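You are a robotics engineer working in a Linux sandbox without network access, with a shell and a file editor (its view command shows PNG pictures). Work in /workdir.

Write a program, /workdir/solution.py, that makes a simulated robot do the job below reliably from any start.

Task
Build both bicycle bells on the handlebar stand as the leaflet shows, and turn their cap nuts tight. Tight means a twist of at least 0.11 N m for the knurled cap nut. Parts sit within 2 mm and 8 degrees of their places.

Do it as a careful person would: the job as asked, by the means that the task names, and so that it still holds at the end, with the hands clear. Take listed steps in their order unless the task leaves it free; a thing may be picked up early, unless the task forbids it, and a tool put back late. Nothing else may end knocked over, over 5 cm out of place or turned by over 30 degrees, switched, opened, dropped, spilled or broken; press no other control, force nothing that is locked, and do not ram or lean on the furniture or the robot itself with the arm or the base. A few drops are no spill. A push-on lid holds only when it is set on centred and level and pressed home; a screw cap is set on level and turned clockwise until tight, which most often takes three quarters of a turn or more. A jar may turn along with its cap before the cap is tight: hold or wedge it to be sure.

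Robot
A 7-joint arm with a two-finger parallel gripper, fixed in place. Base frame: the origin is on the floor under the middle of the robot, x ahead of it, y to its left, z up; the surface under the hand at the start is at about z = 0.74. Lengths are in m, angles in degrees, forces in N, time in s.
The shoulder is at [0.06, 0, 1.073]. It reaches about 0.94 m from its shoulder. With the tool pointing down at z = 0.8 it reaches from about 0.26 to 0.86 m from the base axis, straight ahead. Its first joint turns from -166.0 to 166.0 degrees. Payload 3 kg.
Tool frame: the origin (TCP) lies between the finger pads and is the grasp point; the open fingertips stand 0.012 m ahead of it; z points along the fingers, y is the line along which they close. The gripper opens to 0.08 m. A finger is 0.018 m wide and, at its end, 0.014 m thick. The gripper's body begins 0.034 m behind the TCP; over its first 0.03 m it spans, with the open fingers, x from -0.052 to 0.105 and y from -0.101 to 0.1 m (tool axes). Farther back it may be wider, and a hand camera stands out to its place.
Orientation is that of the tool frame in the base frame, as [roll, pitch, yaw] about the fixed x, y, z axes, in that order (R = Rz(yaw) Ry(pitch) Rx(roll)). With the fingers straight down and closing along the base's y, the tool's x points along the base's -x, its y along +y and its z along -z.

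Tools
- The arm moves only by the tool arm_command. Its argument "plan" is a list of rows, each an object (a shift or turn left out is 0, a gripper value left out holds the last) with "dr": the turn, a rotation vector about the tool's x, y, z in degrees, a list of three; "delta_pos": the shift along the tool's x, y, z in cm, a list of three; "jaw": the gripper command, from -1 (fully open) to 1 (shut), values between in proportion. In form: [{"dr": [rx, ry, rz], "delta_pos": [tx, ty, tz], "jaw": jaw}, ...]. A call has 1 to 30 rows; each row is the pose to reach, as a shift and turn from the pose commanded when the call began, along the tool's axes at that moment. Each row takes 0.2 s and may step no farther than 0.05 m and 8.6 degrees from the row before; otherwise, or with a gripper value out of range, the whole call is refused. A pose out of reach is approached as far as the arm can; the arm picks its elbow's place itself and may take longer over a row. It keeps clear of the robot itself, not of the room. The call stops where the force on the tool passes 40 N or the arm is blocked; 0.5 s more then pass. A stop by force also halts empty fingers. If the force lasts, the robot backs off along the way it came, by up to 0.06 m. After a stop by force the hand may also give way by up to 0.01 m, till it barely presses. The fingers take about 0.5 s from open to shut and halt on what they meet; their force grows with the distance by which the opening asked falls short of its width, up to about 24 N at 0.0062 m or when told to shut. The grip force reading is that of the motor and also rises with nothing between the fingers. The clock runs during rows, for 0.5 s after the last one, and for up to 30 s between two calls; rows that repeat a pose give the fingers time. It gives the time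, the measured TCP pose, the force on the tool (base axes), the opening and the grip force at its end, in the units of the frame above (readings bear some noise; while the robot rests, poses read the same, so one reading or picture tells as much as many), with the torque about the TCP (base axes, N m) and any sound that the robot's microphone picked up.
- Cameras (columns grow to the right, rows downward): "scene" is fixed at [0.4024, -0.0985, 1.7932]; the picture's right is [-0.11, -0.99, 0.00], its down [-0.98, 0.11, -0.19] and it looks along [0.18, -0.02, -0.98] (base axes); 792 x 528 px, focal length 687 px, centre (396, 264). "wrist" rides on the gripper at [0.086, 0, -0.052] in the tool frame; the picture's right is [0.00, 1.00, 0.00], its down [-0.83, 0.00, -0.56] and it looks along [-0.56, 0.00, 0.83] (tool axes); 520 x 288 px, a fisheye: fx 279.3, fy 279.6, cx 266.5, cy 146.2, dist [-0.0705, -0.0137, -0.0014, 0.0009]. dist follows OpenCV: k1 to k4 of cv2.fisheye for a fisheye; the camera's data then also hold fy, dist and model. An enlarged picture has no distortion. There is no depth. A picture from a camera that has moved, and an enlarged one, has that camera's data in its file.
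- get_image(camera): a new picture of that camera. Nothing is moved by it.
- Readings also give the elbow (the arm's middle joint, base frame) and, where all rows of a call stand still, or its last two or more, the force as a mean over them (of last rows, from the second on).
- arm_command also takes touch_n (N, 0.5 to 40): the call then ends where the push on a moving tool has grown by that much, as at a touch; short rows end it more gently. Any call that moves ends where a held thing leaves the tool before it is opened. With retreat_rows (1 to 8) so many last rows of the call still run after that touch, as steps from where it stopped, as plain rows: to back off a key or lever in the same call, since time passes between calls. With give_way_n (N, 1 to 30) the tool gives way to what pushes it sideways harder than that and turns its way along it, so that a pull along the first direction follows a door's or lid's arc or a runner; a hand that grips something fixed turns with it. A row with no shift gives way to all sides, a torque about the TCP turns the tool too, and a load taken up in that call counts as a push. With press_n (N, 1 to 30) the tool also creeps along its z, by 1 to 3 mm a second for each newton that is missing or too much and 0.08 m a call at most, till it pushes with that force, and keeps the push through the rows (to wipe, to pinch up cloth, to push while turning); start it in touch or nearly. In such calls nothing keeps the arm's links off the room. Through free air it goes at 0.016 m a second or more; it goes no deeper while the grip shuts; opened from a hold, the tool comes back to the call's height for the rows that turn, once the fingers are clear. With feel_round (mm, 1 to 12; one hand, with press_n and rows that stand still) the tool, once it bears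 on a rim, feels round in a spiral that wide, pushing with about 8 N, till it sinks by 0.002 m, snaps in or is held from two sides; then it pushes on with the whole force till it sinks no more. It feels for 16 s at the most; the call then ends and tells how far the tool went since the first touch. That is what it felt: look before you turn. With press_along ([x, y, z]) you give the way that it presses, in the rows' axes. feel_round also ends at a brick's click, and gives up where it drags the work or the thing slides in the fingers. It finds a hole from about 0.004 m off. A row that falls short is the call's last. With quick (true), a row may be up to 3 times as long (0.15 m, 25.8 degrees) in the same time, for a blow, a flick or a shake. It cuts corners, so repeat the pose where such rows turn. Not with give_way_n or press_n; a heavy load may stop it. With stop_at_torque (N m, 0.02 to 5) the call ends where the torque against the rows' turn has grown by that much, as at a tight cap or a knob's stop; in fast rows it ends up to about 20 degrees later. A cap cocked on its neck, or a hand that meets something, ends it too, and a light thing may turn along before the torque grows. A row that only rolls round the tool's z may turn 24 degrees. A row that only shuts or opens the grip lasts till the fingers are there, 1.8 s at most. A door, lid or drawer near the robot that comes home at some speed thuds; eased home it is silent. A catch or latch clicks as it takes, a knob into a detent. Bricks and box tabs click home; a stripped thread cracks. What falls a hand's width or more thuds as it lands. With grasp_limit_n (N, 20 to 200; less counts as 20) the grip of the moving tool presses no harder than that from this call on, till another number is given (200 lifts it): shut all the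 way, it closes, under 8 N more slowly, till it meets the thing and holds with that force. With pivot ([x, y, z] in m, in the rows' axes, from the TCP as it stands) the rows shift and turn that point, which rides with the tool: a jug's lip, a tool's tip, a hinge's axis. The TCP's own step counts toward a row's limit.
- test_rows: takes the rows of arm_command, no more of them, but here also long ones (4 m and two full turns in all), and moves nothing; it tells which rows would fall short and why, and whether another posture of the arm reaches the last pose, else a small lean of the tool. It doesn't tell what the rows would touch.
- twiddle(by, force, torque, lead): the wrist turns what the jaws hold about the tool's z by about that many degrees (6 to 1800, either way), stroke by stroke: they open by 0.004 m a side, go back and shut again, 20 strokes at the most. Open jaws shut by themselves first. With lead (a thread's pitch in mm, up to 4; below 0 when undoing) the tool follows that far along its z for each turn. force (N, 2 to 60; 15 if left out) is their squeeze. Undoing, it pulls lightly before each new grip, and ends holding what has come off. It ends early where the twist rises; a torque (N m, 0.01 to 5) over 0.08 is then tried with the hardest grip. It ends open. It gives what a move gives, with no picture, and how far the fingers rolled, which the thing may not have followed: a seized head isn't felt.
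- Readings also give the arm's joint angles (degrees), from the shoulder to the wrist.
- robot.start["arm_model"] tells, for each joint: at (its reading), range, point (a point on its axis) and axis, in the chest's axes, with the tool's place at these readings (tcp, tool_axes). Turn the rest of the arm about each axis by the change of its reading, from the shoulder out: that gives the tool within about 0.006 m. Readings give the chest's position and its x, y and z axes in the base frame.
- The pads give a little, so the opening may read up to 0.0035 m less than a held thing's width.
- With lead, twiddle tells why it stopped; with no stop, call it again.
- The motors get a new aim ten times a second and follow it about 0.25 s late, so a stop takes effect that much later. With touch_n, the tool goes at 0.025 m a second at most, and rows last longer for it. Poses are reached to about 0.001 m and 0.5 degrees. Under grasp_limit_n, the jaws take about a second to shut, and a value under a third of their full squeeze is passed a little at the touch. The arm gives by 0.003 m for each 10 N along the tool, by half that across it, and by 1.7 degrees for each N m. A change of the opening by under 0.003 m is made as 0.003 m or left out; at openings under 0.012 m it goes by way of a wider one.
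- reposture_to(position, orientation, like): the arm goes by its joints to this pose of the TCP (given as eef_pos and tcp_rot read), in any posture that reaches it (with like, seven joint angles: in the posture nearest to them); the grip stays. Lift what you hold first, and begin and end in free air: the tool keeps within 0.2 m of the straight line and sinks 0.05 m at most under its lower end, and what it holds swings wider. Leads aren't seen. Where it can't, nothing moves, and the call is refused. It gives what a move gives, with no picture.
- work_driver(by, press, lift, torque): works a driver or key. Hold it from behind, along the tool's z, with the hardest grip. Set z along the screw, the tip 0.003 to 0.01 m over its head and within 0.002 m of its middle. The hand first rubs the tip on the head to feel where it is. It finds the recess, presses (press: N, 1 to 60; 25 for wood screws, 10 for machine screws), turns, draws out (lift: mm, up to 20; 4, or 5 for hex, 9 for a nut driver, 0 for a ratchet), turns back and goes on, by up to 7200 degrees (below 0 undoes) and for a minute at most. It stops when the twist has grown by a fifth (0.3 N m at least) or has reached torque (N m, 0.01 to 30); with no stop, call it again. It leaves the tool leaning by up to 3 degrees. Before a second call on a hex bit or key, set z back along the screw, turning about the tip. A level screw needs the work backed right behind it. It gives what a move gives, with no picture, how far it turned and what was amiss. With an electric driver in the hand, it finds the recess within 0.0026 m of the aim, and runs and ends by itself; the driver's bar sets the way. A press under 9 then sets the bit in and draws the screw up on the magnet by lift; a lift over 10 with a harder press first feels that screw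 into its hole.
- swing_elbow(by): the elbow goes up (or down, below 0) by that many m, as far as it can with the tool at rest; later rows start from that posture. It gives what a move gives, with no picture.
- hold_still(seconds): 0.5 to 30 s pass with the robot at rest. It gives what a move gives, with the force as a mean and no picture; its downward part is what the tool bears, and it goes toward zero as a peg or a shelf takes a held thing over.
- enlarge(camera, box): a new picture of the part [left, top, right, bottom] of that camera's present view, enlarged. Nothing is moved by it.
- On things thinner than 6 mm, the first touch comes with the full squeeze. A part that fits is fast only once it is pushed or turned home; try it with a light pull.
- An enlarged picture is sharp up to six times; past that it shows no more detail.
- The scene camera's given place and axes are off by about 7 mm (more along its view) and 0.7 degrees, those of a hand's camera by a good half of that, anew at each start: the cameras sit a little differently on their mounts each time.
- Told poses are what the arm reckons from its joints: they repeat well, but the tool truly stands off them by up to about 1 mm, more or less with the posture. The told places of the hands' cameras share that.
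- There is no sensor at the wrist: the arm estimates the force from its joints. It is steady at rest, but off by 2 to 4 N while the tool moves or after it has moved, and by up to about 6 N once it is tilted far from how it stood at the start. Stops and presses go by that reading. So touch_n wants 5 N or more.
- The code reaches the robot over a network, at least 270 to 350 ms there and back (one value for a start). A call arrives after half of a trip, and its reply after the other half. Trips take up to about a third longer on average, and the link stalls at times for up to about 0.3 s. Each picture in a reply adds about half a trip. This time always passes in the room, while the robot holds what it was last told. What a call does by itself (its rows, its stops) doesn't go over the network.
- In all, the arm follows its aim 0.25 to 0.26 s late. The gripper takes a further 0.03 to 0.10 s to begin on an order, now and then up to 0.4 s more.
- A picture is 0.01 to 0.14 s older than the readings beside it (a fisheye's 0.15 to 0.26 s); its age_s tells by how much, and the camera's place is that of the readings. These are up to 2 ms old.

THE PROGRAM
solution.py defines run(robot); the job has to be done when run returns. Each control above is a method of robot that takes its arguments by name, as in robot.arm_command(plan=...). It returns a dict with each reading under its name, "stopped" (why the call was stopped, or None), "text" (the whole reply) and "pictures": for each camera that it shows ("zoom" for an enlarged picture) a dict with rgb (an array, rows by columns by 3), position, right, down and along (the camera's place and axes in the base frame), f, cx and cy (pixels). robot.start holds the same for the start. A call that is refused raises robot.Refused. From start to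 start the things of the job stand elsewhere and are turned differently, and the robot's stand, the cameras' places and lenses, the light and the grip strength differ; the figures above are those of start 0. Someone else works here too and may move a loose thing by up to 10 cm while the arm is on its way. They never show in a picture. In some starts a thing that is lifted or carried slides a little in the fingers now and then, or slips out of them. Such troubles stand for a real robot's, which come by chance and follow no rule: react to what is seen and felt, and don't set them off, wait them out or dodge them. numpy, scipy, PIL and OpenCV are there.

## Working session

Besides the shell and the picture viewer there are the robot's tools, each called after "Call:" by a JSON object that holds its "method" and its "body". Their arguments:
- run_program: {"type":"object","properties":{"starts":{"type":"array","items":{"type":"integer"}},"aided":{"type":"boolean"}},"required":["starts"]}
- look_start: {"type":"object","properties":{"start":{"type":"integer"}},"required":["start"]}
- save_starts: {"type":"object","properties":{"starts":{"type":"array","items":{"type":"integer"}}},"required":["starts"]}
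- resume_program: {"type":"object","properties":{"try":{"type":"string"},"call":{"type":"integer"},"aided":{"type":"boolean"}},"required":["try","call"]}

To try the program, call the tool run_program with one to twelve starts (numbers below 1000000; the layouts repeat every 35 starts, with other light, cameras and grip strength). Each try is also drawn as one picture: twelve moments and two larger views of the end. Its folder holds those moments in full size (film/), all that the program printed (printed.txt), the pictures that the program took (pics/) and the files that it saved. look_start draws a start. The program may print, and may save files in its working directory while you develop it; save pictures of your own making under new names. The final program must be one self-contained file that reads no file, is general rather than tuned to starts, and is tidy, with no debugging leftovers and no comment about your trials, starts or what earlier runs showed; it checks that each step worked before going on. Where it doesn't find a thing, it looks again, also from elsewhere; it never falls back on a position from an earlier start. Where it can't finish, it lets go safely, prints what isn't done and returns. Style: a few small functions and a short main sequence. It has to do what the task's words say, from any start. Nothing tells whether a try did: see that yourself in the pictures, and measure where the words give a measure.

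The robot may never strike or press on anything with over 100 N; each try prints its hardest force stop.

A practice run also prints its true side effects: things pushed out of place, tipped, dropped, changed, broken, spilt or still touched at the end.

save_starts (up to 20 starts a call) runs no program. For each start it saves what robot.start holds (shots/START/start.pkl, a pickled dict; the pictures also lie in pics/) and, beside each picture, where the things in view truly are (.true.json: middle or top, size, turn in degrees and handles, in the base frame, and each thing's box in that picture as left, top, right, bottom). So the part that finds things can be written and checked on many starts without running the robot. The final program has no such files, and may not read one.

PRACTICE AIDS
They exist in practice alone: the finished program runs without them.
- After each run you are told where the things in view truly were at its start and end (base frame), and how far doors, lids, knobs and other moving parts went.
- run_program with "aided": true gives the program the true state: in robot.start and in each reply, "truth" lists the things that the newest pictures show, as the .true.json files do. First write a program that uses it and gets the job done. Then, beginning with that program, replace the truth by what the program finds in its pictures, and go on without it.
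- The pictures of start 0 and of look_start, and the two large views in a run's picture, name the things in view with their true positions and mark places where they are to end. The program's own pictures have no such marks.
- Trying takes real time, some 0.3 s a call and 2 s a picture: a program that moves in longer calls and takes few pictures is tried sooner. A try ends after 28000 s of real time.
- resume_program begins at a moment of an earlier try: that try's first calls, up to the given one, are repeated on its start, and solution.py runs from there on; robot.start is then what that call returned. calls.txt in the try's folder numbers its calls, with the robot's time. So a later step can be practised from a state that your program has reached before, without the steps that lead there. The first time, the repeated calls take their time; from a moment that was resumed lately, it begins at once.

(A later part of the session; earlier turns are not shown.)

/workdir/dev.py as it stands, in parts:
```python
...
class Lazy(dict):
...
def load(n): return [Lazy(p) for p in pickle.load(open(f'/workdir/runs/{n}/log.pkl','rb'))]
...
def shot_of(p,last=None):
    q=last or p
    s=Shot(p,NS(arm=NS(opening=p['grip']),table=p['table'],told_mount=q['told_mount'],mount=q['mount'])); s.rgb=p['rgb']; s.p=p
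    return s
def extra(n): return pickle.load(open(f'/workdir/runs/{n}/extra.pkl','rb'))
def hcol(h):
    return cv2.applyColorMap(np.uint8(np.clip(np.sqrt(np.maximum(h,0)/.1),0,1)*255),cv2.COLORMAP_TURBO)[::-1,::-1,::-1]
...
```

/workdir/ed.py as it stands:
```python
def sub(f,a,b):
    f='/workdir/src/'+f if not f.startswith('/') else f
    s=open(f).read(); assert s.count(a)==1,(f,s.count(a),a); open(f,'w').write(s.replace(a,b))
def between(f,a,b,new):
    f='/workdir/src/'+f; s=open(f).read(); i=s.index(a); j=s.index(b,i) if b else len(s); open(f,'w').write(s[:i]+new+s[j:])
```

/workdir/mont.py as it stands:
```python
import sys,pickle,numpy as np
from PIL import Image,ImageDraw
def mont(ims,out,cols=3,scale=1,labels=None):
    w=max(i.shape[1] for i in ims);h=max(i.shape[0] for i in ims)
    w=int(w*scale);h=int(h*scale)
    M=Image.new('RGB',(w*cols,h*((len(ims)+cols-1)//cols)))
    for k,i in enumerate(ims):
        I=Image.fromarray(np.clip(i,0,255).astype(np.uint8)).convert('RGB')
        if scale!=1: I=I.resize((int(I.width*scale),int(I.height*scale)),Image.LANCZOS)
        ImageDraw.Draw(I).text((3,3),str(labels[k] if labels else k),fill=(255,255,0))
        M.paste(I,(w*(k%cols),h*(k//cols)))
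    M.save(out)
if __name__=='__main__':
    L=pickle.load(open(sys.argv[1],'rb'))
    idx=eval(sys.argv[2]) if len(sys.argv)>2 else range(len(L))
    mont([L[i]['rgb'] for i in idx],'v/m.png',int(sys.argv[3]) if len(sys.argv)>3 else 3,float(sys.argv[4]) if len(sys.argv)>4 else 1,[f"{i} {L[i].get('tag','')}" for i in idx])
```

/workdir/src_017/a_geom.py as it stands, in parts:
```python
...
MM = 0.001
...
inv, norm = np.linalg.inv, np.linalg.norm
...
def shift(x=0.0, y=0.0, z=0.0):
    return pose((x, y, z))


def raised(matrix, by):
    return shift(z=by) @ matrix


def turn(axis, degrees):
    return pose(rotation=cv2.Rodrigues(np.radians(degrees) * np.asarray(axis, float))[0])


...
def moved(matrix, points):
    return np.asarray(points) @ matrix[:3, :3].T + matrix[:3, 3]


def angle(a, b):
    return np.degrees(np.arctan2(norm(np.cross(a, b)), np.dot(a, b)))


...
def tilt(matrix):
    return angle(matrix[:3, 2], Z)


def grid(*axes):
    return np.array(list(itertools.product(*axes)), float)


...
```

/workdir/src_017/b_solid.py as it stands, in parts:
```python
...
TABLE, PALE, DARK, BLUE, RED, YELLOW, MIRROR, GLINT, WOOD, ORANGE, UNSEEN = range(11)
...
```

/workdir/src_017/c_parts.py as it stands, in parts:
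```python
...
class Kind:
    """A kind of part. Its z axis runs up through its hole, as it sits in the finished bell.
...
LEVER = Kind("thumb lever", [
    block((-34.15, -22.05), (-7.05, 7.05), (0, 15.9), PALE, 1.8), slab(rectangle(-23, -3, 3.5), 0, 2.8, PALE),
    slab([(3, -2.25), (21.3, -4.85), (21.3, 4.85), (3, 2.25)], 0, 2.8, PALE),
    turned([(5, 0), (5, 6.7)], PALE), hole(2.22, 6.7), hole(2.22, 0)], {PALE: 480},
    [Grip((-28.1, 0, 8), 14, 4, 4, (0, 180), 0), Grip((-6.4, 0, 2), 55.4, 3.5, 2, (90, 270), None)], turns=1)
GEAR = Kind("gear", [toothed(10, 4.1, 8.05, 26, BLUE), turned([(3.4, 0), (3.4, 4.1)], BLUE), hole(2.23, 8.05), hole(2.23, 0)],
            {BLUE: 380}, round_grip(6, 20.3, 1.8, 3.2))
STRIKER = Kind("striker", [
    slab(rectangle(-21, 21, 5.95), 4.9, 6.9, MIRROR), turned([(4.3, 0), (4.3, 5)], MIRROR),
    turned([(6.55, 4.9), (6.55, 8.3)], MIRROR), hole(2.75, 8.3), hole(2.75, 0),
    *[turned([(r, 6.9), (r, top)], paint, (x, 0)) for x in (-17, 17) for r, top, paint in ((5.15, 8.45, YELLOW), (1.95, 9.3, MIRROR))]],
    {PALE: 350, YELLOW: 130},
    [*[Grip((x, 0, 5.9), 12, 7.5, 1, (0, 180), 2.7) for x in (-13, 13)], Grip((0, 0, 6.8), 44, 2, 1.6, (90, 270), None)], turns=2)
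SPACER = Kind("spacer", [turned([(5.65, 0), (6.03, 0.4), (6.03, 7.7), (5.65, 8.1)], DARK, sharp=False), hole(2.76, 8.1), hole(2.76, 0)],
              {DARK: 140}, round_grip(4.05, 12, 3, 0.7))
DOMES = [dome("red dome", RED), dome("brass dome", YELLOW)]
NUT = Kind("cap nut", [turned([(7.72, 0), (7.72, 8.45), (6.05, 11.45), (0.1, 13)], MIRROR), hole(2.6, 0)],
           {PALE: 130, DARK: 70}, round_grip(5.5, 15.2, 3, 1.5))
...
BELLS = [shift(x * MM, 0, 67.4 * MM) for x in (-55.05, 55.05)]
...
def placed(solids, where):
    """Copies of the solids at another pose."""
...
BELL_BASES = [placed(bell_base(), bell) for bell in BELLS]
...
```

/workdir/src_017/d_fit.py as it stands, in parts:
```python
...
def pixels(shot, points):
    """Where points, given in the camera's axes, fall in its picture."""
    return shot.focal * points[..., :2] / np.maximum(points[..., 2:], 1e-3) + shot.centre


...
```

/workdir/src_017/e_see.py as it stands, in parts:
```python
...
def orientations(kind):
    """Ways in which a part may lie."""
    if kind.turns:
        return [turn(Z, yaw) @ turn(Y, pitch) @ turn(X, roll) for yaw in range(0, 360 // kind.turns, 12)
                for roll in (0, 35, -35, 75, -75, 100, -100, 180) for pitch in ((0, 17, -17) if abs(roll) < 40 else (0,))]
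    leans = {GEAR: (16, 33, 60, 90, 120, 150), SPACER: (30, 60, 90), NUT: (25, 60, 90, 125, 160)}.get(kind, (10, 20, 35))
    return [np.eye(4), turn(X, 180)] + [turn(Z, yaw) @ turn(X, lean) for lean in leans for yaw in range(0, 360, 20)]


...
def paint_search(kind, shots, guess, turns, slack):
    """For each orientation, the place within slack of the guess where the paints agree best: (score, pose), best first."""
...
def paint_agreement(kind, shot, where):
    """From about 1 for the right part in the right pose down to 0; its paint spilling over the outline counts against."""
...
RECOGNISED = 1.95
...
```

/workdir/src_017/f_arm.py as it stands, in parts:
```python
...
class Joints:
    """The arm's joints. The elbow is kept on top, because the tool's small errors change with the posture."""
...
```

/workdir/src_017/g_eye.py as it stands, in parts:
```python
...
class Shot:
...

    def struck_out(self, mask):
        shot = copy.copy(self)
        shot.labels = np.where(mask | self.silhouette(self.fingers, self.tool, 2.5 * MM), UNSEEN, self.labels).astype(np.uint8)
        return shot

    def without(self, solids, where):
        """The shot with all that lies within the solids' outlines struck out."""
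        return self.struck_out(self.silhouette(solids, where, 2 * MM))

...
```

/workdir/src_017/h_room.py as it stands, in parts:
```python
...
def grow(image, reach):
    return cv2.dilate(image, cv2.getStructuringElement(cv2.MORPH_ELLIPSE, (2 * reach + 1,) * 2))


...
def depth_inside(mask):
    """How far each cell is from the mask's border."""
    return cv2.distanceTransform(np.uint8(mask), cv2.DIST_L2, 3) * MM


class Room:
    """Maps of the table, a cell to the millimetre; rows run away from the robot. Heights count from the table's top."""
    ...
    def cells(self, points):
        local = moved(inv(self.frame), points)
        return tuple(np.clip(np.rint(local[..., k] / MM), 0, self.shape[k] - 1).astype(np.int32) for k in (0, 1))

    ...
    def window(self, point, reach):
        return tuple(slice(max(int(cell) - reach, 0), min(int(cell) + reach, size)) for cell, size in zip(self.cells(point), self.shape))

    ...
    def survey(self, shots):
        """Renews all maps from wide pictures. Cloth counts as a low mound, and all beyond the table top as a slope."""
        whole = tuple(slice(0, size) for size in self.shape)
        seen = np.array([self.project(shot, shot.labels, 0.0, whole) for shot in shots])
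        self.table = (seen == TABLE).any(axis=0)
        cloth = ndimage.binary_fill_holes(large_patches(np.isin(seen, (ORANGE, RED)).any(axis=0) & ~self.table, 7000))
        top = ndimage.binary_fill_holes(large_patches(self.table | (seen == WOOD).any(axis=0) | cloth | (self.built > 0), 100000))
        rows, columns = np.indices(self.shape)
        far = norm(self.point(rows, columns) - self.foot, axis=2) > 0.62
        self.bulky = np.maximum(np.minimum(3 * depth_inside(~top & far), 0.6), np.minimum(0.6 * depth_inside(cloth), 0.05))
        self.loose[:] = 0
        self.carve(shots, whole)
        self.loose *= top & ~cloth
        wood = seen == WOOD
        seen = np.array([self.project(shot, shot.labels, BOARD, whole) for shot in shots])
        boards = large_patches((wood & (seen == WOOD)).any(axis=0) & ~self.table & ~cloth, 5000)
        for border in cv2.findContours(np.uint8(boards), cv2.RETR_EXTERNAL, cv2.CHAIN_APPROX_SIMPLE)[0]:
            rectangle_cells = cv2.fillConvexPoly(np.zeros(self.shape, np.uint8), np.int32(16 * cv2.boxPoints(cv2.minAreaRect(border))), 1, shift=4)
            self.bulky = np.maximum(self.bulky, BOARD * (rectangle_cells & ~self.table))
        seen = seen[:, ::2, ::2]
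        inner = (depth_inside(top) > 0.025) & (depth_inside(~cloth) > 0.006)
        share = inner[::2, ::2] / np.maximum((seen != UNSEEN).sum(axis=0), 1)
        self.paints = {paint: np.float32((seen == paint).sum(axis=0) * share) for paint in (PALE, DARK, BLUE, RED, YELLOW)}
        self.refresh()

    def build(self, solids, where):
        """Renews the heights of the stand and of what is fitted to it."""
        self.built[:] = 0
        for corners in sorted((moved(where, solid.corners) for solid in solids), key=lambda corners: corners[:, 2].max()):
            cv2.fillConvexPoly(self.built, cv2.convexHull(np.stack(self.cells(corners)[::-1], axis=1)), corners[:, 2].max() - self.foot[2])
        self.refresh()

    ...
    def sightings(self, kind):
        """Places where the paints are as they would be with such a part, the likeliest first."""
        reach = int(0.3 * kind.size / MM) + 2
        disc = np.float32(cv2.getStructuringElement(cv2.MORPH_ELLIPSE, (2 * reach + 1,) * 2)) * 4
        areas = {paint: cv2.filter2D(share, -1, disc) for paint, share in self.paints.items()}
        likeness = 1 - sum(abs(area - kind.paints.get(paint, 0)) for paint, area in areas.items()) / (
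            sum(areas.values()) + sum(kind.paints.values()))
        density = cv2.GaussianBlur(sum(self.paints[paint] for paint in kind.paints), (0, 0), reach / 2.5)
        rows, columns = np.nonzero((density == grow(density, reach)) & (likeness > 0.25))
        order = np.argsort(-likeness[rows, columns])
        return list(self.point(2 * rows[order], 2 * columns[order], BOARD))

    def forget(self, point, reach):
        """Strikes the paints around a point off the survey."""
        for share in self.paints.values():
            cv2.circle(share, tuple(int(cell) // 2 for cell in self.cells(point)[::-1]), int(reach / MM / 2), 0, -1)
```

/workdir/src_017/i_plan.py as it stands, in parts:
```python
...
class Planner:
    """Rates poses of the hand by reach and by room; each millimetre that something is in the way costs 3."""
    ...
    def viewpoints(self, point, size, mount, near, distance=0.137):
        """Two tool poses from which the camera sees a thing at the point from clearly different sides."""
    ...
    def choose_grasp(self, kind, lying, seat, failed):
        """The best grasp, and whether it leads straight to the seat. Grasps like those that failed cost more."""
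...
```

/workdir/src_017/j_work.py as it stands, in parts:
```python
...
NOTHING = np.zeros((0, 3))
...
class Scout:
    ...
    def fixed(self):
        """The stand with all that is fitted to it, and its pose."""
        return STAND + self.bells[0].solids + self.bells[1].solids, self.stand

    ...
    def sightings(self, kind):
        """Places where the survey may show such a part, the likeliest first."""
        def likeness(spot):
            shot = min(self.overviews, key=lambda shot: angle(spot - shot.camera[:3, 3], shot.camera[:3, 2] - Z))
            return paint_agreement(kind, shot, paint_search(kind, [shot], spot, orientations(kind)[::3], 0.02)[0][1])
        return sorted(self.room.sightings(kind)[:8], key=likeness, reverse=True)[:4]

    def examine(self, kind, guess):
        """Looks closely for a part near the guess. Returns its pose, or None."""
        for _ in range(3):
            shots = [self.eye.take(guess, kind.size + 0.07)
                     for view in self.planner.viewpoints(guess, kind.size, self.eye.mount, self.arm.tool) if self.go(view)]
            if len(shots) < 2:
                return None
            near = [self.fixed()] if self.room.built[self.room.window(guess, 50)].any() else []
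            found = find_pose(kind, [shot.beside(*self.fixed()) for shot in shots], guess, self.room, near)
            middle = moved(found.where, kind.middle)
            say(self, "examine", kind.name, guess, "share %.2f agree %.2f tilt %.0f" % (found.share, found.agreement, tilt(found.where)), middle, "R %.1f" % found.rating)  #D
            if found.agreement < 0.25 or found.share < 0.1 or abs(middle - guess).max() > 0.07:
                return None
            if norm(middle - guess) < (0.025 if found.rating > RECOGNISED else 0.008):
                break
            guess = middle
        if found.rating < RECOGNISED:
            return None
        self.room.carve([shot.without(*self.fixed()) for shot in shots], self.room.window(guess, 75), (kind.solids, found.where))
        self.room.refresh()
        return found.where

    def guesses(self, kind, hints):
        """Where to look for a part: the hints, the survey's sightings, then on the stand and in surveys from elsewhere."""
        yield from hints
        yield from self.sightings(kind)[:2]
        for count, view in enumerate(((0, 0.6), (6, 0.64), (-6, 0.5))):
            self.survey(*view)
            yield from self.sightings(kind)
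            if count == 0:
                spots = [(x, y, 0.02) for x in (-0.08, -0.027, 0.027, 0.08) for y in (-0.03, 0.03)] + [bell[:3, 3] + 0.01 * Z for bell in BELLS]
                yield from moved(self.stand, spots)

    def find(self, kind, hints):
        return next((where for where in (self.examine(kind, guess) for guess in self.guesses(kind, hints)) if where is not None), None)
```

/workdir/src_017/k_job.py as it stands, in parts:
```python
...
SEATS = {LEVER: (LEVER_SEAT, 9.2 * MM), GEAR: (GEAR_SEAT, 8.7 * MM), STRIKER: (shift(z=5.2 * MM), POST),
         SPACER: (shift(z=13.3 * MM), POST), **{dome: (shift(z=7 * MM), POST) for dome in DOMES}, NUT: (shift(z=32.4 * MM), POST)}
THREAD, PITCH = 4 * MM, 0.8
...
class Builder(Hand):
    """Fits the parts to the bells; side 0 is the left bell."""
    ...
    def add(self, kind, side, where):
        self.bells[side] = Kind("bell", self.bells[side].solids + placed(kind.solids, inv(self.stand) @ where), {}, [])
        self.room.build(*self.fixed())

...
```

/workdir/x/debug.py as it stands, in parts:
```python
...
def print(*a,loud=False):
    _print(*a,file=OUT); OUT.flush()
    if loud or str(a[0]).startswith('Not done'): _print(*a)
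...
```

View /workdir/v/m.png

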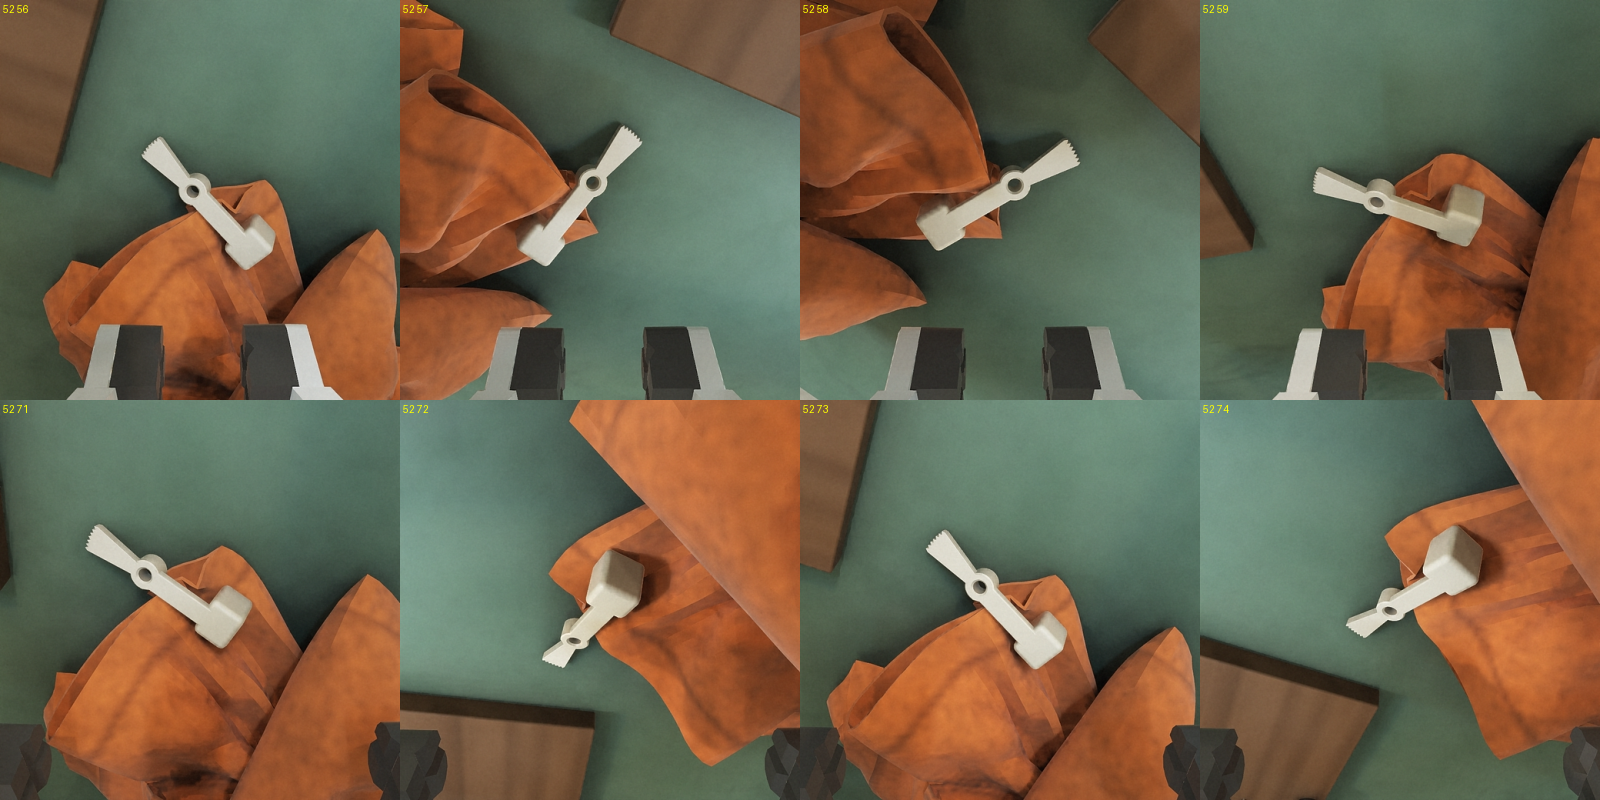

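```bash
cd /workdir && export OMP_NUM_THREADS=1 OPENBLAS_NUM_THREADS=1 && ls shots/0 shots/0/pics; python - <<'E'
import json
d=json.load(open('/workdir/shots/0/pics/000_scene.true.json')); print(str(d)[:700])
E
sed -n 1,30p bench.py | cut -c1-200; ls runs | tr '\n' ' '; df -h /workdir | tail -1
```

```text
shots/0:
pics
start.pkl

shots/0/pics:
000_scene.json
000_scene.png
000_scene.true.json
000_wrist.json
000_wrist.png
000_wrist.true.json
{'time_s': 0.0, 'things': [{'name': 'bell stand', 'centre': [0.659, -0.195, 0.791], 'size': [0.23, 0.09, 0.103], 'yaw': 31.0, 'tilt': 0, 'foot_top_z': [0.74, 0.843], 'box': [377, 159, 508, 302]}, {'name': 'thumb lever', 'centre': [0.695, -0.027, 0.758], 'size': [0.055, 0.014, 0.016], 'yaw': 46.0, 'tilt': 0, 'foot_top_z': [0.75, 0.766], 'box': [317, 204, 348, 231]}, {'name': 'bell gear', 'centre': [0.525, 0.073, 0.744], 'size': [0.02, 0.019, 0.008], 'yaw': -17.0, 'tilt': 180, 'foot_top_z': [0.74, 0.748], 'box': [270, 326, 284, 341]}, {'name': 'bell striker', 'centre': [0.58, -0.024, 0.755], 'size': [0.044, 0.013, 0.01], 'yaw': 24.0, 'tilt': 0, 'foot_top_z': [0.75, 0.759], 'box': [326, 276, 34
"""bench.py OUT [kind filter] : runs find_pose on all logged examine pairs"""
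from dev import *
import re,os,multiprocessing as mp
def cases(runs,flt):
    out=[]
    for r in runs:
        f=f'runs/{r}/trace.txt'
        if not os.path.exists(f): continue
        for l in open(f):
            m=re.match(r'\s*\d+ #(\d+) examine ([a-z ]+) \[(.*?)\] share (\S+) agree (\S+) tilt (\d+) \[(.*?)\]',l)
            if m and re.search(flt,m[2]): out.append((r,int(m[1]),m[2],np.array(m[3].split(),float),float(m[4]),float(m[5]),int(m[6]),np.array(m[7].split(),float)))
    return out
C={}
def prep(c):
    r,i=c[:2]
    if r not in C: C.clear(); C[r]=load(r),extra(r)
    L,E=C[r]; fixed=(WHOLE_STAND.solids,E['stand'])
    room=Room(E['room']['frame']@inv(shift(.25,-.75))); room.build(*fixed)
    near=[fixed] if room.built[room.window(c[3],50)].any() else []
    return [shot_of(L[j]).beside(*fixed) for j in (i-1,i)],near,room
def one(c):
    shots,near,room=prep(c); t=time.process_time(); k=KINDS[c[2]]
    rating,where,share,agree=find_pose(k,shots,c[3],room,near)
    return c,where,share,agree,(moved(where,k.corners)[:,2].min()-room.foot[2])/MM,time.process_time()-t,rating
if __name__=='__main__':
    runs=sorted(os.path.basename(d) for d in glob.glob('runs/0*') if int(os.path.basename(d)[:3])>=14 or '012' in d)
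    if len(sys.argv)>3: runs=[r for r in runs if re.search(sys.argv[3],r)]
    cs=cases(runs,sys.argv[2] if len(sys.argv)>2 else '.')
    with mp.Pool(2) as p: R=p.map(one,cs,4)
    pickle.dump(R,open(sys.argv[1],'wb'))
002_start1 004_start4 005_start0 006_start4 007_start0 007_start25 007_start5 008_start0 008_start1 008_start18 008_start19 008_start21 008_start23 008_start25 008_start31 008_start33 008_start34 008_start4 008_start7 009_start1 009_start4 010_start0 010_start21 010_start3 011_start12 012_start13 012_start19 013_start19 014_start0 014_start18 014_start21 014_start25 014_start28 014_start3 014_start4 014_start5 015_start0 015_start1 015_start10 015_start21 015_start24 015_start25 015_start28 015_start34 015_start4 015_start8 016_start37 016_start41 016_start42 016_start44 016_start46 016_start49 016_start50 016_start51 016_start52 016_start55 016_start57 016_start58 017_start47 017_start48 017_start52 017_start54 017_start58 017_start61 017_start62 017_start64 017_start65 017_start66 017_start67 017_start68 /dev/vda        252G  6.1G   76G   8% /
```

```bash
cd /workdir && export OMP_NUM_THREADS=1 OPENBLAS_NUM_THREADS=1 && mkdir -p sv && cat > svcache.py <<'E'
"""caches all surveys of runs with the parts that were loose then"""
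from dev import *
import re,os,multiprocessing as mp
JOBS=[(k,s) for pair in [[LEVER]*2,[GEAR]*2,[STRIKER]*2,[SPACER]*2,DOMES,[NUT]*2] for s,k in enumerate(pair)]
def one(n):
    E=extra(n)
    if not E['room']: return
    L=load(n); T=open(f'runs/{n}/trace.txt').read().split('\n'); job=0; ev=[]; done=[]
    for l in T:
        if ' examine ' in l: p=np.array(re.findall(r'\[(.*?)\]',l)[-1].split(),float); i=int(l.split('#')[1].split()[0])
        if 'grasp cost' in l: ev.append((i,job,p))
        if 'seated share' in l and float(l.split('share')[1].split()[0])>.33: job+=1; done.append(int(l.split('#')[1].split()[0]))
    if n=='017_start61': ev=[e for e in ev if e[0]<50]+[(999,3,np.array([.646,.629,.744]))]
    idx=[i for i,p in enumerate(L) if abs(p['f']-497)<12 and i>8 and p['tcp'][0][2]>1]
    for g in [idx[k:k+7] for k in range(0,len(idx)-6,7)]:
        if g[-1]-g[0]!=6: print(n,'odd',g); continue
        cnt=sum(d<g[0] for d in done); bells=[list(s) for s in BELL_BASES]
        for k,s in JOBS[:cnt]:
            seat=raised(BELLS[s]@SEATS[k][0],-THREAD*(k is NUT)); bells[s]=bells[s]+placed(k.solids,seat)
        loose={}
        for i,j,p in ev:
            if i>g[-1]: loose.setdefault(j,p)
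        pickle.dump(dict(shots=[dict(L[i],fits=0) for i in g],stand=E['stand'],frame=E['room']['frame'],start=E['start'],count=cnt,loose=loose),open(f'sv/{n}_{g[0]:03d}.pkl','wb'))
if __name__=='__main__':
    with mp.Pool(2) as p: p.map(one,sorted(os.path.basename(d) for d in glob.glob('runs/'+sys.argv[1]+'_start*')))
E
cat > svbench.py <<'E'
"""rank of the true parts among the sightings, for cached surveys"""
from svcache import *
def sv(f):
    D=pickle.load(open(f,'rb')); b=Builder.__new__(Builder); b.stand=D['stand']; b.bells=[Kind('bell',s,{},[]) for s in BELL_BASES]
    b.room=Room(D['frame']@inv(shift(.25,-.75))); b.joints=Joints(D['start']); b.load=NOTHING
    for k,s in JOBS[:D['count']]: b.add(k,s,raised(b.seat(k,s),-THREAD*(k is NUT)))
    b.room.build(*b.fixed()); b.overviews=[shot_of(Lazy(p)).without(*b.fixed()) for p in D['shots']]; b.room.survey(b.overviews); b.planner=Planner(b.joints,b.room)
    return b,D
def one(f):
    b,D=sv(f); out=[]; loose=dict(D['loose'])
    for j in sorted(loose):
        k=JOBS[j][0]; S=list(b.sightings(k)); ps={m:p for m,p in loose.items() if JOBS[m][0] is k}
        hit=[(r,m) for r,s in enumerate(S) for m,p in ps.items() if norm((s-p)[:2])<.025]
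        r,m=hit[0] if hit else (99,j if j in ps else min(ps))
        out.append((k.name,r,loose[m])); b.room.forget(loose.pop(m),k.size/2+5*MM)
    return f[3:-4],out
if __name__=='__main__':
    fs=[f for f in sorted(glob.glob('sv/*.pkl')) if len(sys.argv)<2 or re.search(sys.argv[1],f)]
    with mp.Pool(2) as p: R=p.map(one,fs)
    c=collections.Counter(r for _,o in R for _,r,_ in o); print(len(R),sorted(c.items()))
    for n,o in R:
        bad=[f'{k} {r} {p[:2]}' for k,r,p in o if r>0]
        if bad: print(n,'; '.join(bad))
E
python svcache.py '01[567]' && ls sv | wc -l && time python svbench.py
```

```text
multiprocessing.pool.RemoteTraceback: 
"""
Traceback (most recent call last):
  File "/workdir/svcache.py", line 6, in one
    E=extra(n)
  File "/workdir/dev.py", line 40, in extra
    def extra(n): return pickle.load(open(f'/workdir/runs/{n}/extra.pkl','rb'))
                                     ~~~~^^^^^^^^^^^^^^^^^^^^^^^^^^^^^^^^^^^^^
FileNotFoundError: [Errno 2] No such file or directory: '/workdir/runs/016_start58/extra.pkl'
"""

The above exception was the direct cause of the following exception:

Traceback (most recent call last):
  File "/workdir/svcache.py", line 25, in <module>
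    with mp.Pool(2) as p: p.map(one,sorted(os.path.basename(d) for d in glob.glob('runs/'+sys.argv[1]+'_start*')))
                          ~~~~~^^^^^^^^^^^^^^^^^^^^^^^^^^^^^^^^^^^^^^^^^^^^^^^^^^^^^^^^^^^^^^^^^^^^^^^^^^^^^^^^^^^
FileNotFoundError: [Errno 2] No such file or directory: '/workdir/runs/016_start58/extra.pkl'
```

```bash
cd /workdir && export OMP_NUM_THREADS=1 OPENBLAS_NUM_THREADS=1 && sed -i "s|^    E=extra(n)|    if not os.path.exists(f'runs/{n}/extra.pkl'): return\n    E=extra(n)|" svcache.py && python svcache.py '01[567]' && ls sv | wc -l && time python svbench.py
```

```text
90
90 [(0, 608), (1, 43), (2, 2), (99, 28)]
015_start10_010 spacer 2 [0.377 0.511]
015_start10_082 spacer 2 [0.377 0.511]
015_start1_010 gear 1 [0.37  0.553]
015_start21_010 spacer 1 [0.323 0.567]; cap nut 1 [0.682 0.398]
015_start24_010 spacer 1 [0.299 0.549]; cap nut 1 [0.885 0.222]
015_start28_010 gear 1 [0.446 0.594]; striker 1 [0.489 0.626]; striker 99 [0.297 0.588]; spacer 1 [0.307 0.664]; cap nut 1 [0.742 0.378]
015_start34_010 spacer 1 [0.78  0.331]
015_start4_010 spacer 1 [0.641 0.224]; cap nut 1 [ 0.834 -0.309]
015_start4_046 spacer 1 [0.641 0.224]; cap nut 1 [ 0.834 -0.309]
015_start4_057 cap nut 1 [ 0.834 -0.309]
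016_start37_010 thumb lever 1 [0.368 0.718]; thumb lever 99 [0.476 0.622]
016_start41_010 gear 1 [0.354 0.498]; spacer 1 [0.277 0.54 ]; cap nut 1 [0.788 0.229]
016_start41_111 cap nut 1 [0.788 0.229]
016_start42_010 striker 1 [0.271 0.452]; spacer 1 [0.356 0.419]; cap nut 1 [0.75  0.099]
016_start44_010 striker 99 [0.389 0.349]
016_start46_046 spacer 1 [0.661 0.203]; cap nut 1 [ 0.831 -0.381]
016_start46_062 spacer 1 [0.661 0.203]; cap nut 1 [ 0.831 -0.381]
016_start46_081 spacer 1 [0.661 0.203]; cap nut 1 [ 0.831 -0.381]
016_start49_021 striker 99 [0.284 0.454]
016_start50_010 cap nut 1 [0.718 0.176]
017_start47_010 spacer 1 [0.295 0.501]
017_start48_010 spacer 1 [0.312 0.607]; spacer 99 [0.502 0.306]
017_start48_083 spacer 99 [0.502 0.306]
017_start48_127 spacer 99 [0.277 0.474]
017_start48_175 spacer 99 [0.277 0.474]
017_start48_190 cap nut 1 [0.793 0.089]
017_start52_010 striker 99 [0.677 0.119]; cap nut 1 [0.688 0.235]
017_start52_044 striker 99 [0.677 0.119]
017_start52_064 striker 99 [0.677 0.119]; cap nut 1 [0.688 0.235]
017_start52_111 striker 99 [0.677 0.119]; spacer 1 [0.337 0.405]; cap nut 1 [0.688 0.235]
017_start52_122 striker 99 [0.677 0.119]; cap nut 1 [0.688 0.235]
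017_start52_135 striker 99 [0.677 0.119]; cap nut 1 [0.688 0.235]
017_start52_158 striker 99 [0.677 0.119]; cap nut 1 [0.688 0.235]
017_start52_201 striker 99 [0.677 0.119]
017_start58_010 thumb lever 99 [0.256 0.677]; striker 1 [0.299 0.609]; striker 1 [0.173 0.662]
017_start61_045 gear 99 [0.646 0.629]
017_start61_052 gear 99 [0.646 0.629]
017_start61_082 gear 99 [0.646 0.629]
017_start61_119 gear 99 [0.646 0.629]
017_start61_126 gear 99 [0.646 0.629]
017_start62_077 spacer 1 [0.272 0.457]
017_start66_010 striker 99 [ 0.634 -0.008]
017_start67_011 striker 99 [0.527 0.309]; spacer 99 [0.481 0.212]
017_start67_069 spacer 99 [0.481 0.212]
017_start67_095 spacer 99 [0.481 0.212]
017_start67_142 spacer 99 [0.481 0.212]
real	4m1.331s
user	7m34.201s
sys	0m4.918s
```

```bash
cd /workdir && export OMP_NUM_THREADS=1 OPENBLAS_NUM_THREADS=1 && cat > svshow.py <<'E'
from svbench import *
ims=[];names=[]
for a in sys.argv[1:]:
    n,x,y=a.split(':'); b,D=sv(f'sv/{n}.pkl'); p=np.array([float(x),float(y),.745])
    ss=sorted(b.overviews,key=lambda s:angle(p-s.camera[:3,3],s.camera[:3,2]-Z))[:3]
    for s in ss:
        u=pixels(s,moved(inv(s.camera),p))
        for im in (s.rgb,PAL[s.labels]): ims.append(cv2.resize(cv2.getRectSubPix(np.ascontiguousarray(im),(70,70),tuple(map(float,u))),(210,210),interpolation=cv2.INTER_NEAREST)); names.append(n[9:])
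    w=b.room.window(p,30); ims.append(cv2.resize(np.ascontiguousarray(hcol(b.room.loose[w])),(210,210),interpolation=cv2.INTER_NEAREST)); names.append('loose')
mont(ims,'v/m.png',7,1,names)
E
python svshow.py 017_start48_127:.277:.474 017_start67_095:.481:.212 017_start61_045:.646:.629 015_start10_010:.377:.511 016_start46_046:.661:.203 016_start46_046:.831:-.381
```

```text
(no output)
```

View /workdir/v/m.png

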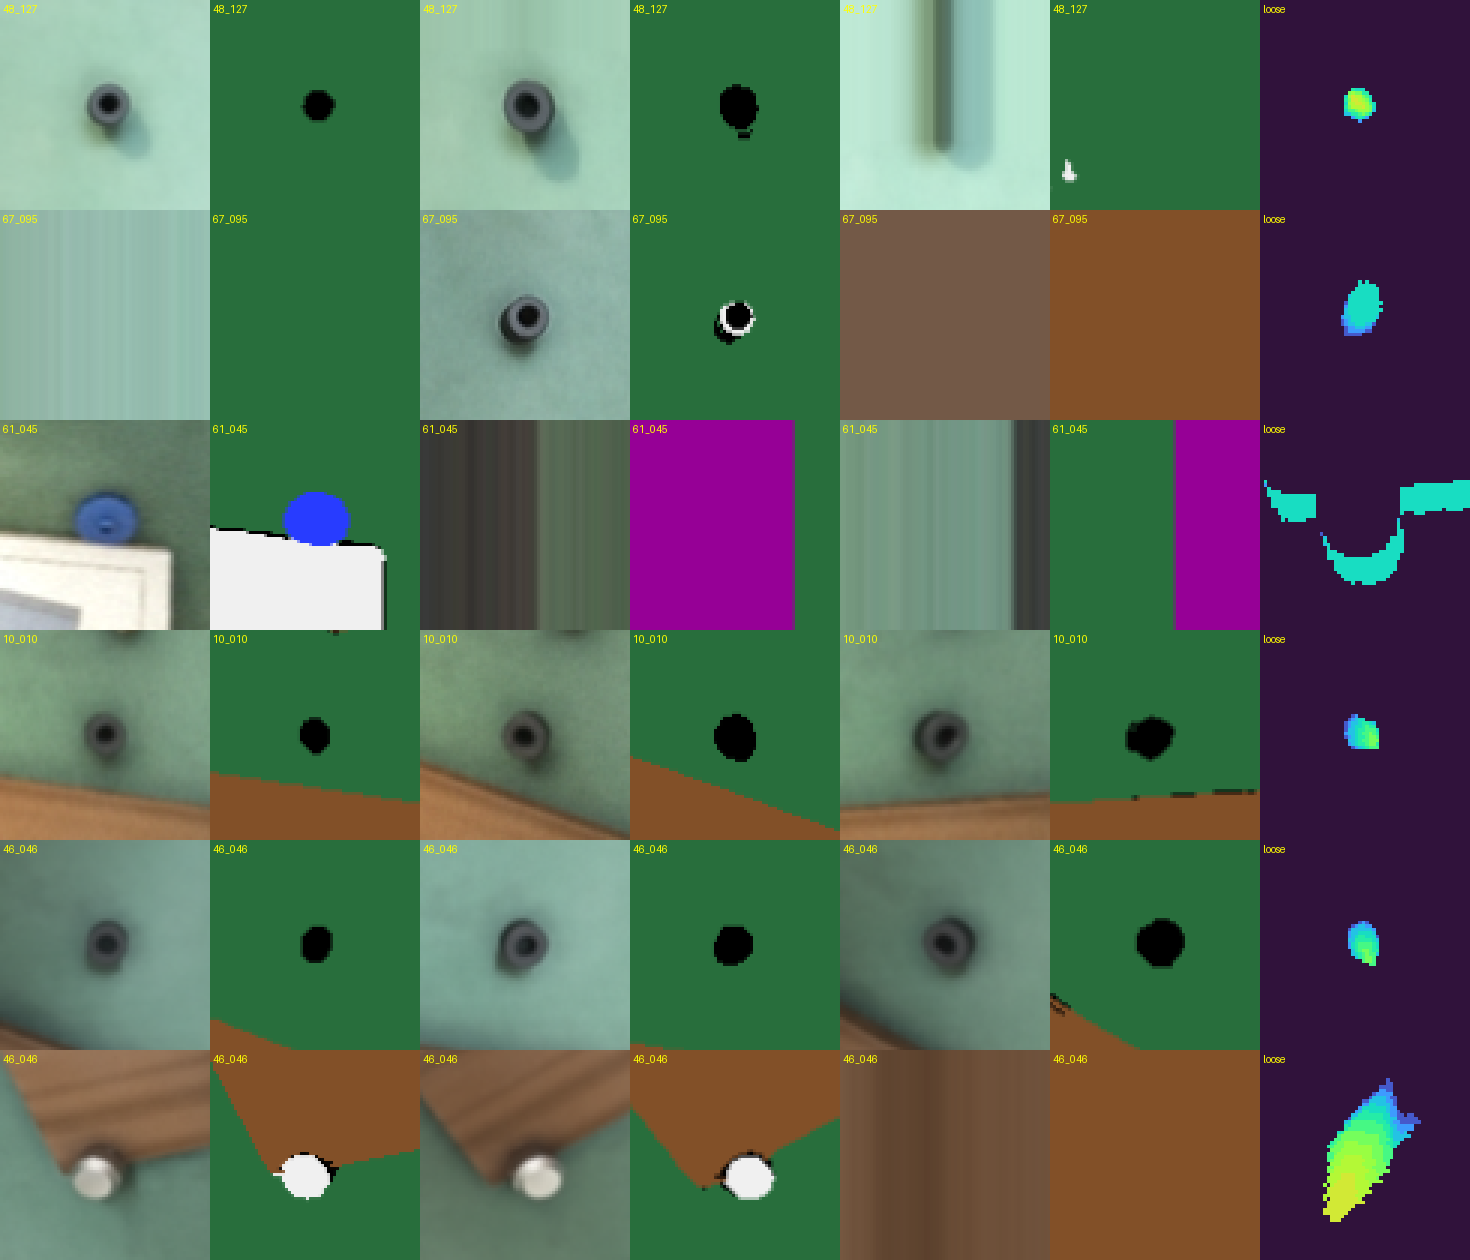

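```bash
cd /workdir && export OMP_NUM_THREADS=1 OPENBLAS_NUM_THREADS=1 && cat ed.py && python - <<'E'
from ed import *
sub('h_room',"""        rows, columns = np.indices(self.shape)
        far =""","""        top = depth_inside(depth_inside(~top) < 0.02) > 0.02
        rows, columns = np.indices(self.shape)
        far =""")
sub('h_room',"""        self.loose *= top & ~cloth
""","""        solid = (grow(np.uint8(self.loose > 0), 3) > 0) & (depth_inside(top) > 2 * MM)
        self.loose *= top & ~cloth
""")
sub('h_room',"""        inner = (depth_inside(top) > 0.025) & (depth_inside(~cloth) > 0.006)
        share = inner[::2, ::2] / np.maximum((seen != UNSEEN).sum(axis=0), 1)
""","""        self.doubt = 0.3 * ((depth_inside(top) < 0.025) | (depth_inside(~cloth) < 0.006))
        share = solid[::2, ::2] / np.maximum((seen != UNSEEN).sum(axis=0), 1)
""")
sub('h_room',"""        order = np.argsort(-likeness[rows, columns])""","""        order = np.argsort(self.doubt[2 * rows, 2 * columns] - likeness[rows, columns])""")
between('j_work',"        def likeness(spot):","    def examine(","""        def likeness(spot):
            agreements = [paint_agreement(kind, shot, paint_search(kind, [shot], spot, orientations(kind)[::3], 0.02)[0][1])
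                          for shot in self.overviews if shot.shows(spot)]
            return sum(agreements) / (len(agreements) + 0.2) - self.room.doubt[self.room.cells(spot)]
        return sorted(self.room.sightings(kind)[:10], key=likeness, reverse=True)

""")
sub('g_eye',"""    def struck_out(self, mask):""","""    def shows(self, point):
        at = np.int32(pixels(self, moved(inv(self.camera), point)))
        return 0 <= at.min() and at.max() < len(self.labels) and self.labels[at[1], at[0]] != UNSEEN

    def struck_out(self, mask):""")
E
grep -n -A12 "    def sightings" src/j_work.py; time python svbench.py
```

```text
def sub(f,a,b):
    f='/workdir/src/'+f if not f.startswith('/') else f
    s=open(f).read(); assert s.count(a)==1,(f,s.count(a),a); open(f,'w').write(s.replace(a,b))
def between(f,a,b,new):
    f='/workdir/src/'+f; s=open(f).read(); i=s.index(a); j=s.index(b,i) if b else len(s); open(f,'w').write(s[:i]+new+s[j:])
109:    def sightings(self, kind):
110-        """Places where the survey may show such a part, the likeliest first."""
111-        def likeness(spot):
112-            shot = min(self.overviews, key=lambda shot: angle(spot - shot.camera[:3, 3], shot.camera[:3, 2] - Z))
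113-            return paint_agreement(kind, shot, paint_search(kind, [shot], spot, orientations(kind)[::3], 0.02)[0][1])
114-        return sorted(self.room.sightings(kind)[:8], key=likeness, reverse=True)[:4]
115-
116-    def examine(self, kind, guess):
117-        """Looks closely for a part near the guess. Returns its pose, or None."""
118-        for _ in range(3):
119-            shots = [self.eye.take(guess, kind.size + 0.07)
120-                     for view in self.planner.viewpoints(guess, kind.size, self.eye.mount, self.arm.tool) if self.go(view)]
121-            if len(shots) < 2:
90 [(0, 608), (1, 43), (2, 2), (99, 28)]
015_start10_010 spacer 2 [0.377 0.511]
015_start10_082 spacer 2 [0.377 0.511]
015_start1_010 gear 1 [0.37  0.553]
015_start21_010 spacer 1 [0.323 0.567]; cap nut 1 [0.682 0.398]
015_start24_010 spacer 1 [0.299 0.549]; cap nut 1 [0.885 0.222]
015_start28_010 gear 1 [0.446 0.594]; striker 1 [0.489 0.626]; striker 99 [0.297 0.588]; spacer 1 [0.307 0.664]; cap nut 1 [0.742 0.378]
015_start34_010 spacer 1 [0.78  0.331]
015_start4_010 spacer 1 [0.641 0.224]; cap nut 1 [ 0.834 -0.309]
015_start4_046 spacer 1 [0.641 0.224]; cap nut 1 [ 0.834 -0.309]
015_start4_057 cap nut 1 [ 0.834 -0.309]
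016_start37_010 thumb lever 1 [0.368 0.718]; thumb lever 99 [0.476 0.622]
016_start41_010 gear 1 [0.354 0.498]; spacer 1 [0.277 0.54 ]; cap nut 1 [0.788 0.229]
016_start41_111 cap nut 1 [0.788 0.229]
016_start42_010 striker 1 [0.271 0.452]; spacer 1 [0.356 0.419]; cap nut 1 [0.75  0.099]
016_start44_010 striker 99 [0.389 0.349]
016_start46_046 spacer 1 [0.661 0.203]; cap nut 1 [ 0.831 -0.381]
016_start46_062 spacer 1 [0.661 0.203]; cap nut 1 [ 0.831 -0.381]
016_start46_081 spacer 1 [0.661 0.203]; cap nut 1 [ 0.831 -0.381]
016_start49_021 striker 99 [0.284 0.454]
016_start50_010 cap nut 1 [0.718 0.176]
017_start47_010 spacer 1 [0.295 0.501]
017_start48_010 spacer 1 [0.312 0.607]; spacer 99 [0.502 0.306]
017_start48_083 spacer 99 [0.502 0.306]
017_start48_127 spacer 99 [0.277 0.474]
017_start48_175 spacer 99 [0.277 0.474]
017_start48_190 cap nut 1 [0.793 0.089]
017_start52_010 striker 99 [0.677 0.119]; cap nut 1 [0.688 0.235]
017_start52_044 striker 99 [0.677 0.119]
017_start52_064 striker 99 [0.677 0.119]; cap nut 1 [0.688 0.235]
017_start52_111 striker 99 [0.677 0.119]; spacer 1 [0.337 0.405]; cap nut 1 [0.688 0.235]
017_start52_122 striker 99 [0.677 0.119]; cap nut 1 [0.688 0.235]
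017_start52_135 striker 99 [0.677 0.119]; cap nut 1 [0.688 0.235]
017_start52_158 striker 99 [0.677 0.119]; cap nut 1 [0.688 0.235]
017_start52_201 striker 99 [0.677 0.119]
017_start58_010 thumb lever 99 [0.256 0.677]; striker 1 [0.299 0.609]; striker 1 [0.173 0.662]
017_start61_045 gear 99 [0.646 0.629]
017_start61_052 gear 99 [0.646 0.629]
017_start61_082 gear 99 [0.646 0.629]
017_start61_119 gear 99 [0.646 0.629]
017_start61_126 gear 99 [0.646 0.629]
017_start62_077 spacer 1 [0.272 0.457]
017_start66_010 striker 99 [ 0.634 -0.008]
017_start67_011 striker 99 [0.527 0.309]; spacer 99 [0.481 0.212]
017_start67_069 spacer 99 [0.481 0.212]
017_start67_095 spacer 99 [0.481 0.212]
017_start67_142 spacer 99 [0.481 0.212]Traceback (most recent call last):
  File "<stdin>", line 2, in <module>
  File "/workdir/ed.py", line 3, in sub
    s=open(f).read(); assert s.count(a)==1,(f,s.count(a),a); open(f,'w').write(s.replace(a,b))
      ~~~~^^^
FileNotFoundError: [Errno 2] No such file or directory: '/workdir/src/h_room'

real	4m8.740s
user	7m50.038s
sys	0m4.874s
```

```bash
cd /workdir && export OMP_NUM_THREADS=1 OPENBLAS_NUM_THREADS=1 && cat > ed.py <<'E'
def path(f): return f if f.startswith('/') else '/workdir/src/'+f+('' if f.endswith('.py') else '.py')
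def sub(f,a,b):
    f=path(f); s=open(f).read(); assert s.count(a)==1,(f,s.count(a),a); open(f,'w').write(s.replace(a,b))
def between(f,a,b,new):
    f=path(f); s=open(f).read(); i=s.index(a); j=s.index(b,i) if b else len(s); open(f,'w').write(s[:i]+new+s[j:])
E
python - <<'E' && time python svbench.py > sv1.txt; head -1 sv1.txt; grep -v "start52_\(0[46]\|1\)" sv1.txt | tail -n +2
from ed import *
sub('h_room',"""        rows, columns = np.indices(self.shape)
        far =""","""        top = depth_inside(depth_inside(~top) < 0.02) > 0.02
        rows, columns = np.indices(self.shape)
        far =""")
sub('h_room',"""        self.loose *= top & ~cloth
""","""        solid = (grow(np.uint8(self.loose > 0), 3) > 0) & (depth_inside(top) > 2 * MM)
        self.loose *= top & ~cloth
""")
sub('h_room',"""        inner = (depth_inside(top) > 0.025) & (depth_inside(~cloth) > 0.006)
        share = inner[::2, ::2] / np.maximum((seen != UNSEEN).sum(axis=0), 1)
""","""        self.doubt = 0.3 * ((depth_inside(top) < 0.025) | (depth_inside(~cloth) < 0.006))
        share = solid[::2, ::2] / np.maximum((seen != UNSEEN).sum(axis=0), 1)
""")
sub('h_room',"""        order = np.argsort(-likeness[rows, columns])""","""        order = np.argsort(self.doubt[2 * rows, 2 * columns] - likeness[rows, columns])""")
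between('j_work',"        def likeness(spot):","    def examine(","""        def likeness(spot):
            agreements = [paint_agreement(kind, shot, paint_search(kind, [shot], spot, orientations(kind)[::3], 0.02)[0][1])
                          for shot in self.overviews if shot.shows(spot)]
            return sum(agreements) / (len(agreements) + 0.2) - self.room.doubt[self.room.cells(spot)]
        return sorted(self.room.sightings(kind)[:10], key=likeness, reverse=True)

""")
sub('g_eye',"""    def struck_out(self, mask):""","""    def shows(self, point):
        at = np.int32(pixels(self, moved(inv(self.camera), point)))
        return 0 <= at.min() and at.max() < len(self.labels) and self.labels[at[1], at[0]] != UNSEEN

    def struck_out(self, mask):""")
E
```

```text
Still running in the background as job /tmp/bash_jobs.1000/d033840ea804 (pid 7012).
```

```bash
cat /tmp/bash_jobs.1000/d033840ea804/stdout /tmp/bash_jobs.1000/d033840ea804/stderr
```

```text
90 [(0, 640), (1, 13), (2, 8), (3, 2), (4, 1), (99, 17)]
015_start10_010 spacer 2 [0.377 0.511]
015_start10_082 spacer 2 [0.377 0.511]
015_start25_010 spacer 1 [0.54  0.132]
015_start28_010 gear 1 [0.446 0.594]; striker 99 [0.297 0.588]; spacer 1 [0.307 0.664]; cap nut 1 [0.742 0.378]
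015_start4_010 cap nut 1 [ 0.834 -0.309]
015_start4_046 cap nut 1 [ 0.834 -0.309]
016_start37_010 thumb lever 1 [0.368 0.718]; thumb lever 99 [0.476 0.622]
016_start41_010 spacer 2 [0.277 0.54 ]
016_start42_010 spacer 1 [0.356 0.419]
016_start44_010 striker 99 [0.389 0.349]
016_start49_010 spacer 1 [0.434 0.491]
016_start49_021 striker 99 [0.284 0.454]; spacer 1 [0.434 0.491]
017_start48_010 spacer 2 [0.312 0.607]; spacer 99 [0.502 0.306]
017_start48_083 spacer 99 [0.502 0.306]
017_start48_127 spacer 4 [0.277 0.474]
017_start48_175 spacer 3 [0.277 0.474]
017_start48_190 spacer 3 [0.277 0.474]; cap nut 1 [0.793 0.089]
017_start52_010 striker 99 [0.677 0.119]
017_start52_201 striker 99 [0.677 0.119]
017_start52_210 spacer 1 [0.337 0.405]
017_start58_010 thumb lever 99 [0.256 0.677]; striker 2 [0.173 0.662]; striker 2 [0.299 0.609]
017_start58_057 striker 1 [0.173 0.662]
017_start62_077 spacer 2 [0.272 0.457]
017_start66_010 striker 99 [ 0.634 -0.008]
017_start67_011 striker 99 [0.527 0.309]
017_start67_142 spacer 2 [0.481 0.212]

real	9m53.789s
user	18m14.684s
sys	0m4.642s
```

```bash
cd /workdir && export OMP_NUM_THREADS=1 OPENBLAS_NUM_THREADS=1 && python - <<'E'
from ed import *
between('j_work',"    def guesses(self",None,'''    def guesses(self, kind, hints):
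        """Where to look for a part: the hints, the sightings of one survey after another, and last on the stand."""
        yield from hints
        yield from self.sightings(kind)[:3]
        for count, view in ((4, (0, 0.6)), (6, (6, 0.64)), (8, (-6, 0.5))):
            self.survey(*view)
            yield from self.sightings(kind)[:count]
        yield from moved(self.stand, [*grid((-0.08, -0.027, 0.027, 0.08), (-0.03, 0.03), [0.02]), *(moved(bell, 0.01 * Z) for bell in BELLS)])

    def find(self, kind, hints):
        """A loose part's pose, or None; no place is examined more than twice."""
        tried = []
        for guess in self.guesses(kind, hints):
            if sum(norm(guess - spot) < 0.015 for spot in tried) < 2:
                where = self.examine(kind, guess)
                if where is not None:
                    return where
                tried.append(guess)
        return None
''')
sub('j_work',"""        if found.rating < RECOGNISED:
            return None""","""        if found.rating < RECOGNISED + 0.5 * (self.room.built[self.room.cells(middle)] > 0):
            return None""")
sub('e_see',"if abs(roll) < 40 else (0,))]","if abs(roll) % 180 < 40 else (0,))]")
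E
cat > t9.py <<'E'
from svbench import *
b,D=sv('sv/017_start61_045.pkl'); p=np.array([.646,.629,.744]); p[2]=b.room.foot[2]+.004
mount=D['shots'][0]['mount']
print(b.sightings(GEAR))
for v in b.planner.viewpoints(p,GEAR.size,mount,np.eye(4)): print('view',v[:3,3],180-tilt(v))
for R in (np.eye(4),turn(X,180)):
    ly=shift(*p)@R@shift(*-GEAR.middle)
    c,g,d=b.planner.choose_grasp(GEAR,ly,b.seat(GEAR,1),[]); print(c,d,g and (g.cost,180-tilt(g.tool),g.grip.centre,angle(g.held[:3,2],-Z)))
w=b.room.window(p,120)
mont([cv2.resize(np.ascontiguousarray(hcol(h[w])),(480,480),interpolation=cv2.INTER_NEAREST) for h in (b.room.loose,b.room.bulky)],'v/m.png',2)
E
python t9.py
```

```text
[array([0.641, 0.624, 0.75 ])]
view [0.637 0.627 0.808] 15.0
view [0.615 0.603 0.795] 30.0
32.58300608417334 False (np.float64(25.00800608417343), np.float64(52.0), (0, 0, 6), np.float64(52.0))
56.64981414709712 False (np.float64(34.27910548554368), np.float64(24.0), None, np.float64(156.0))
```

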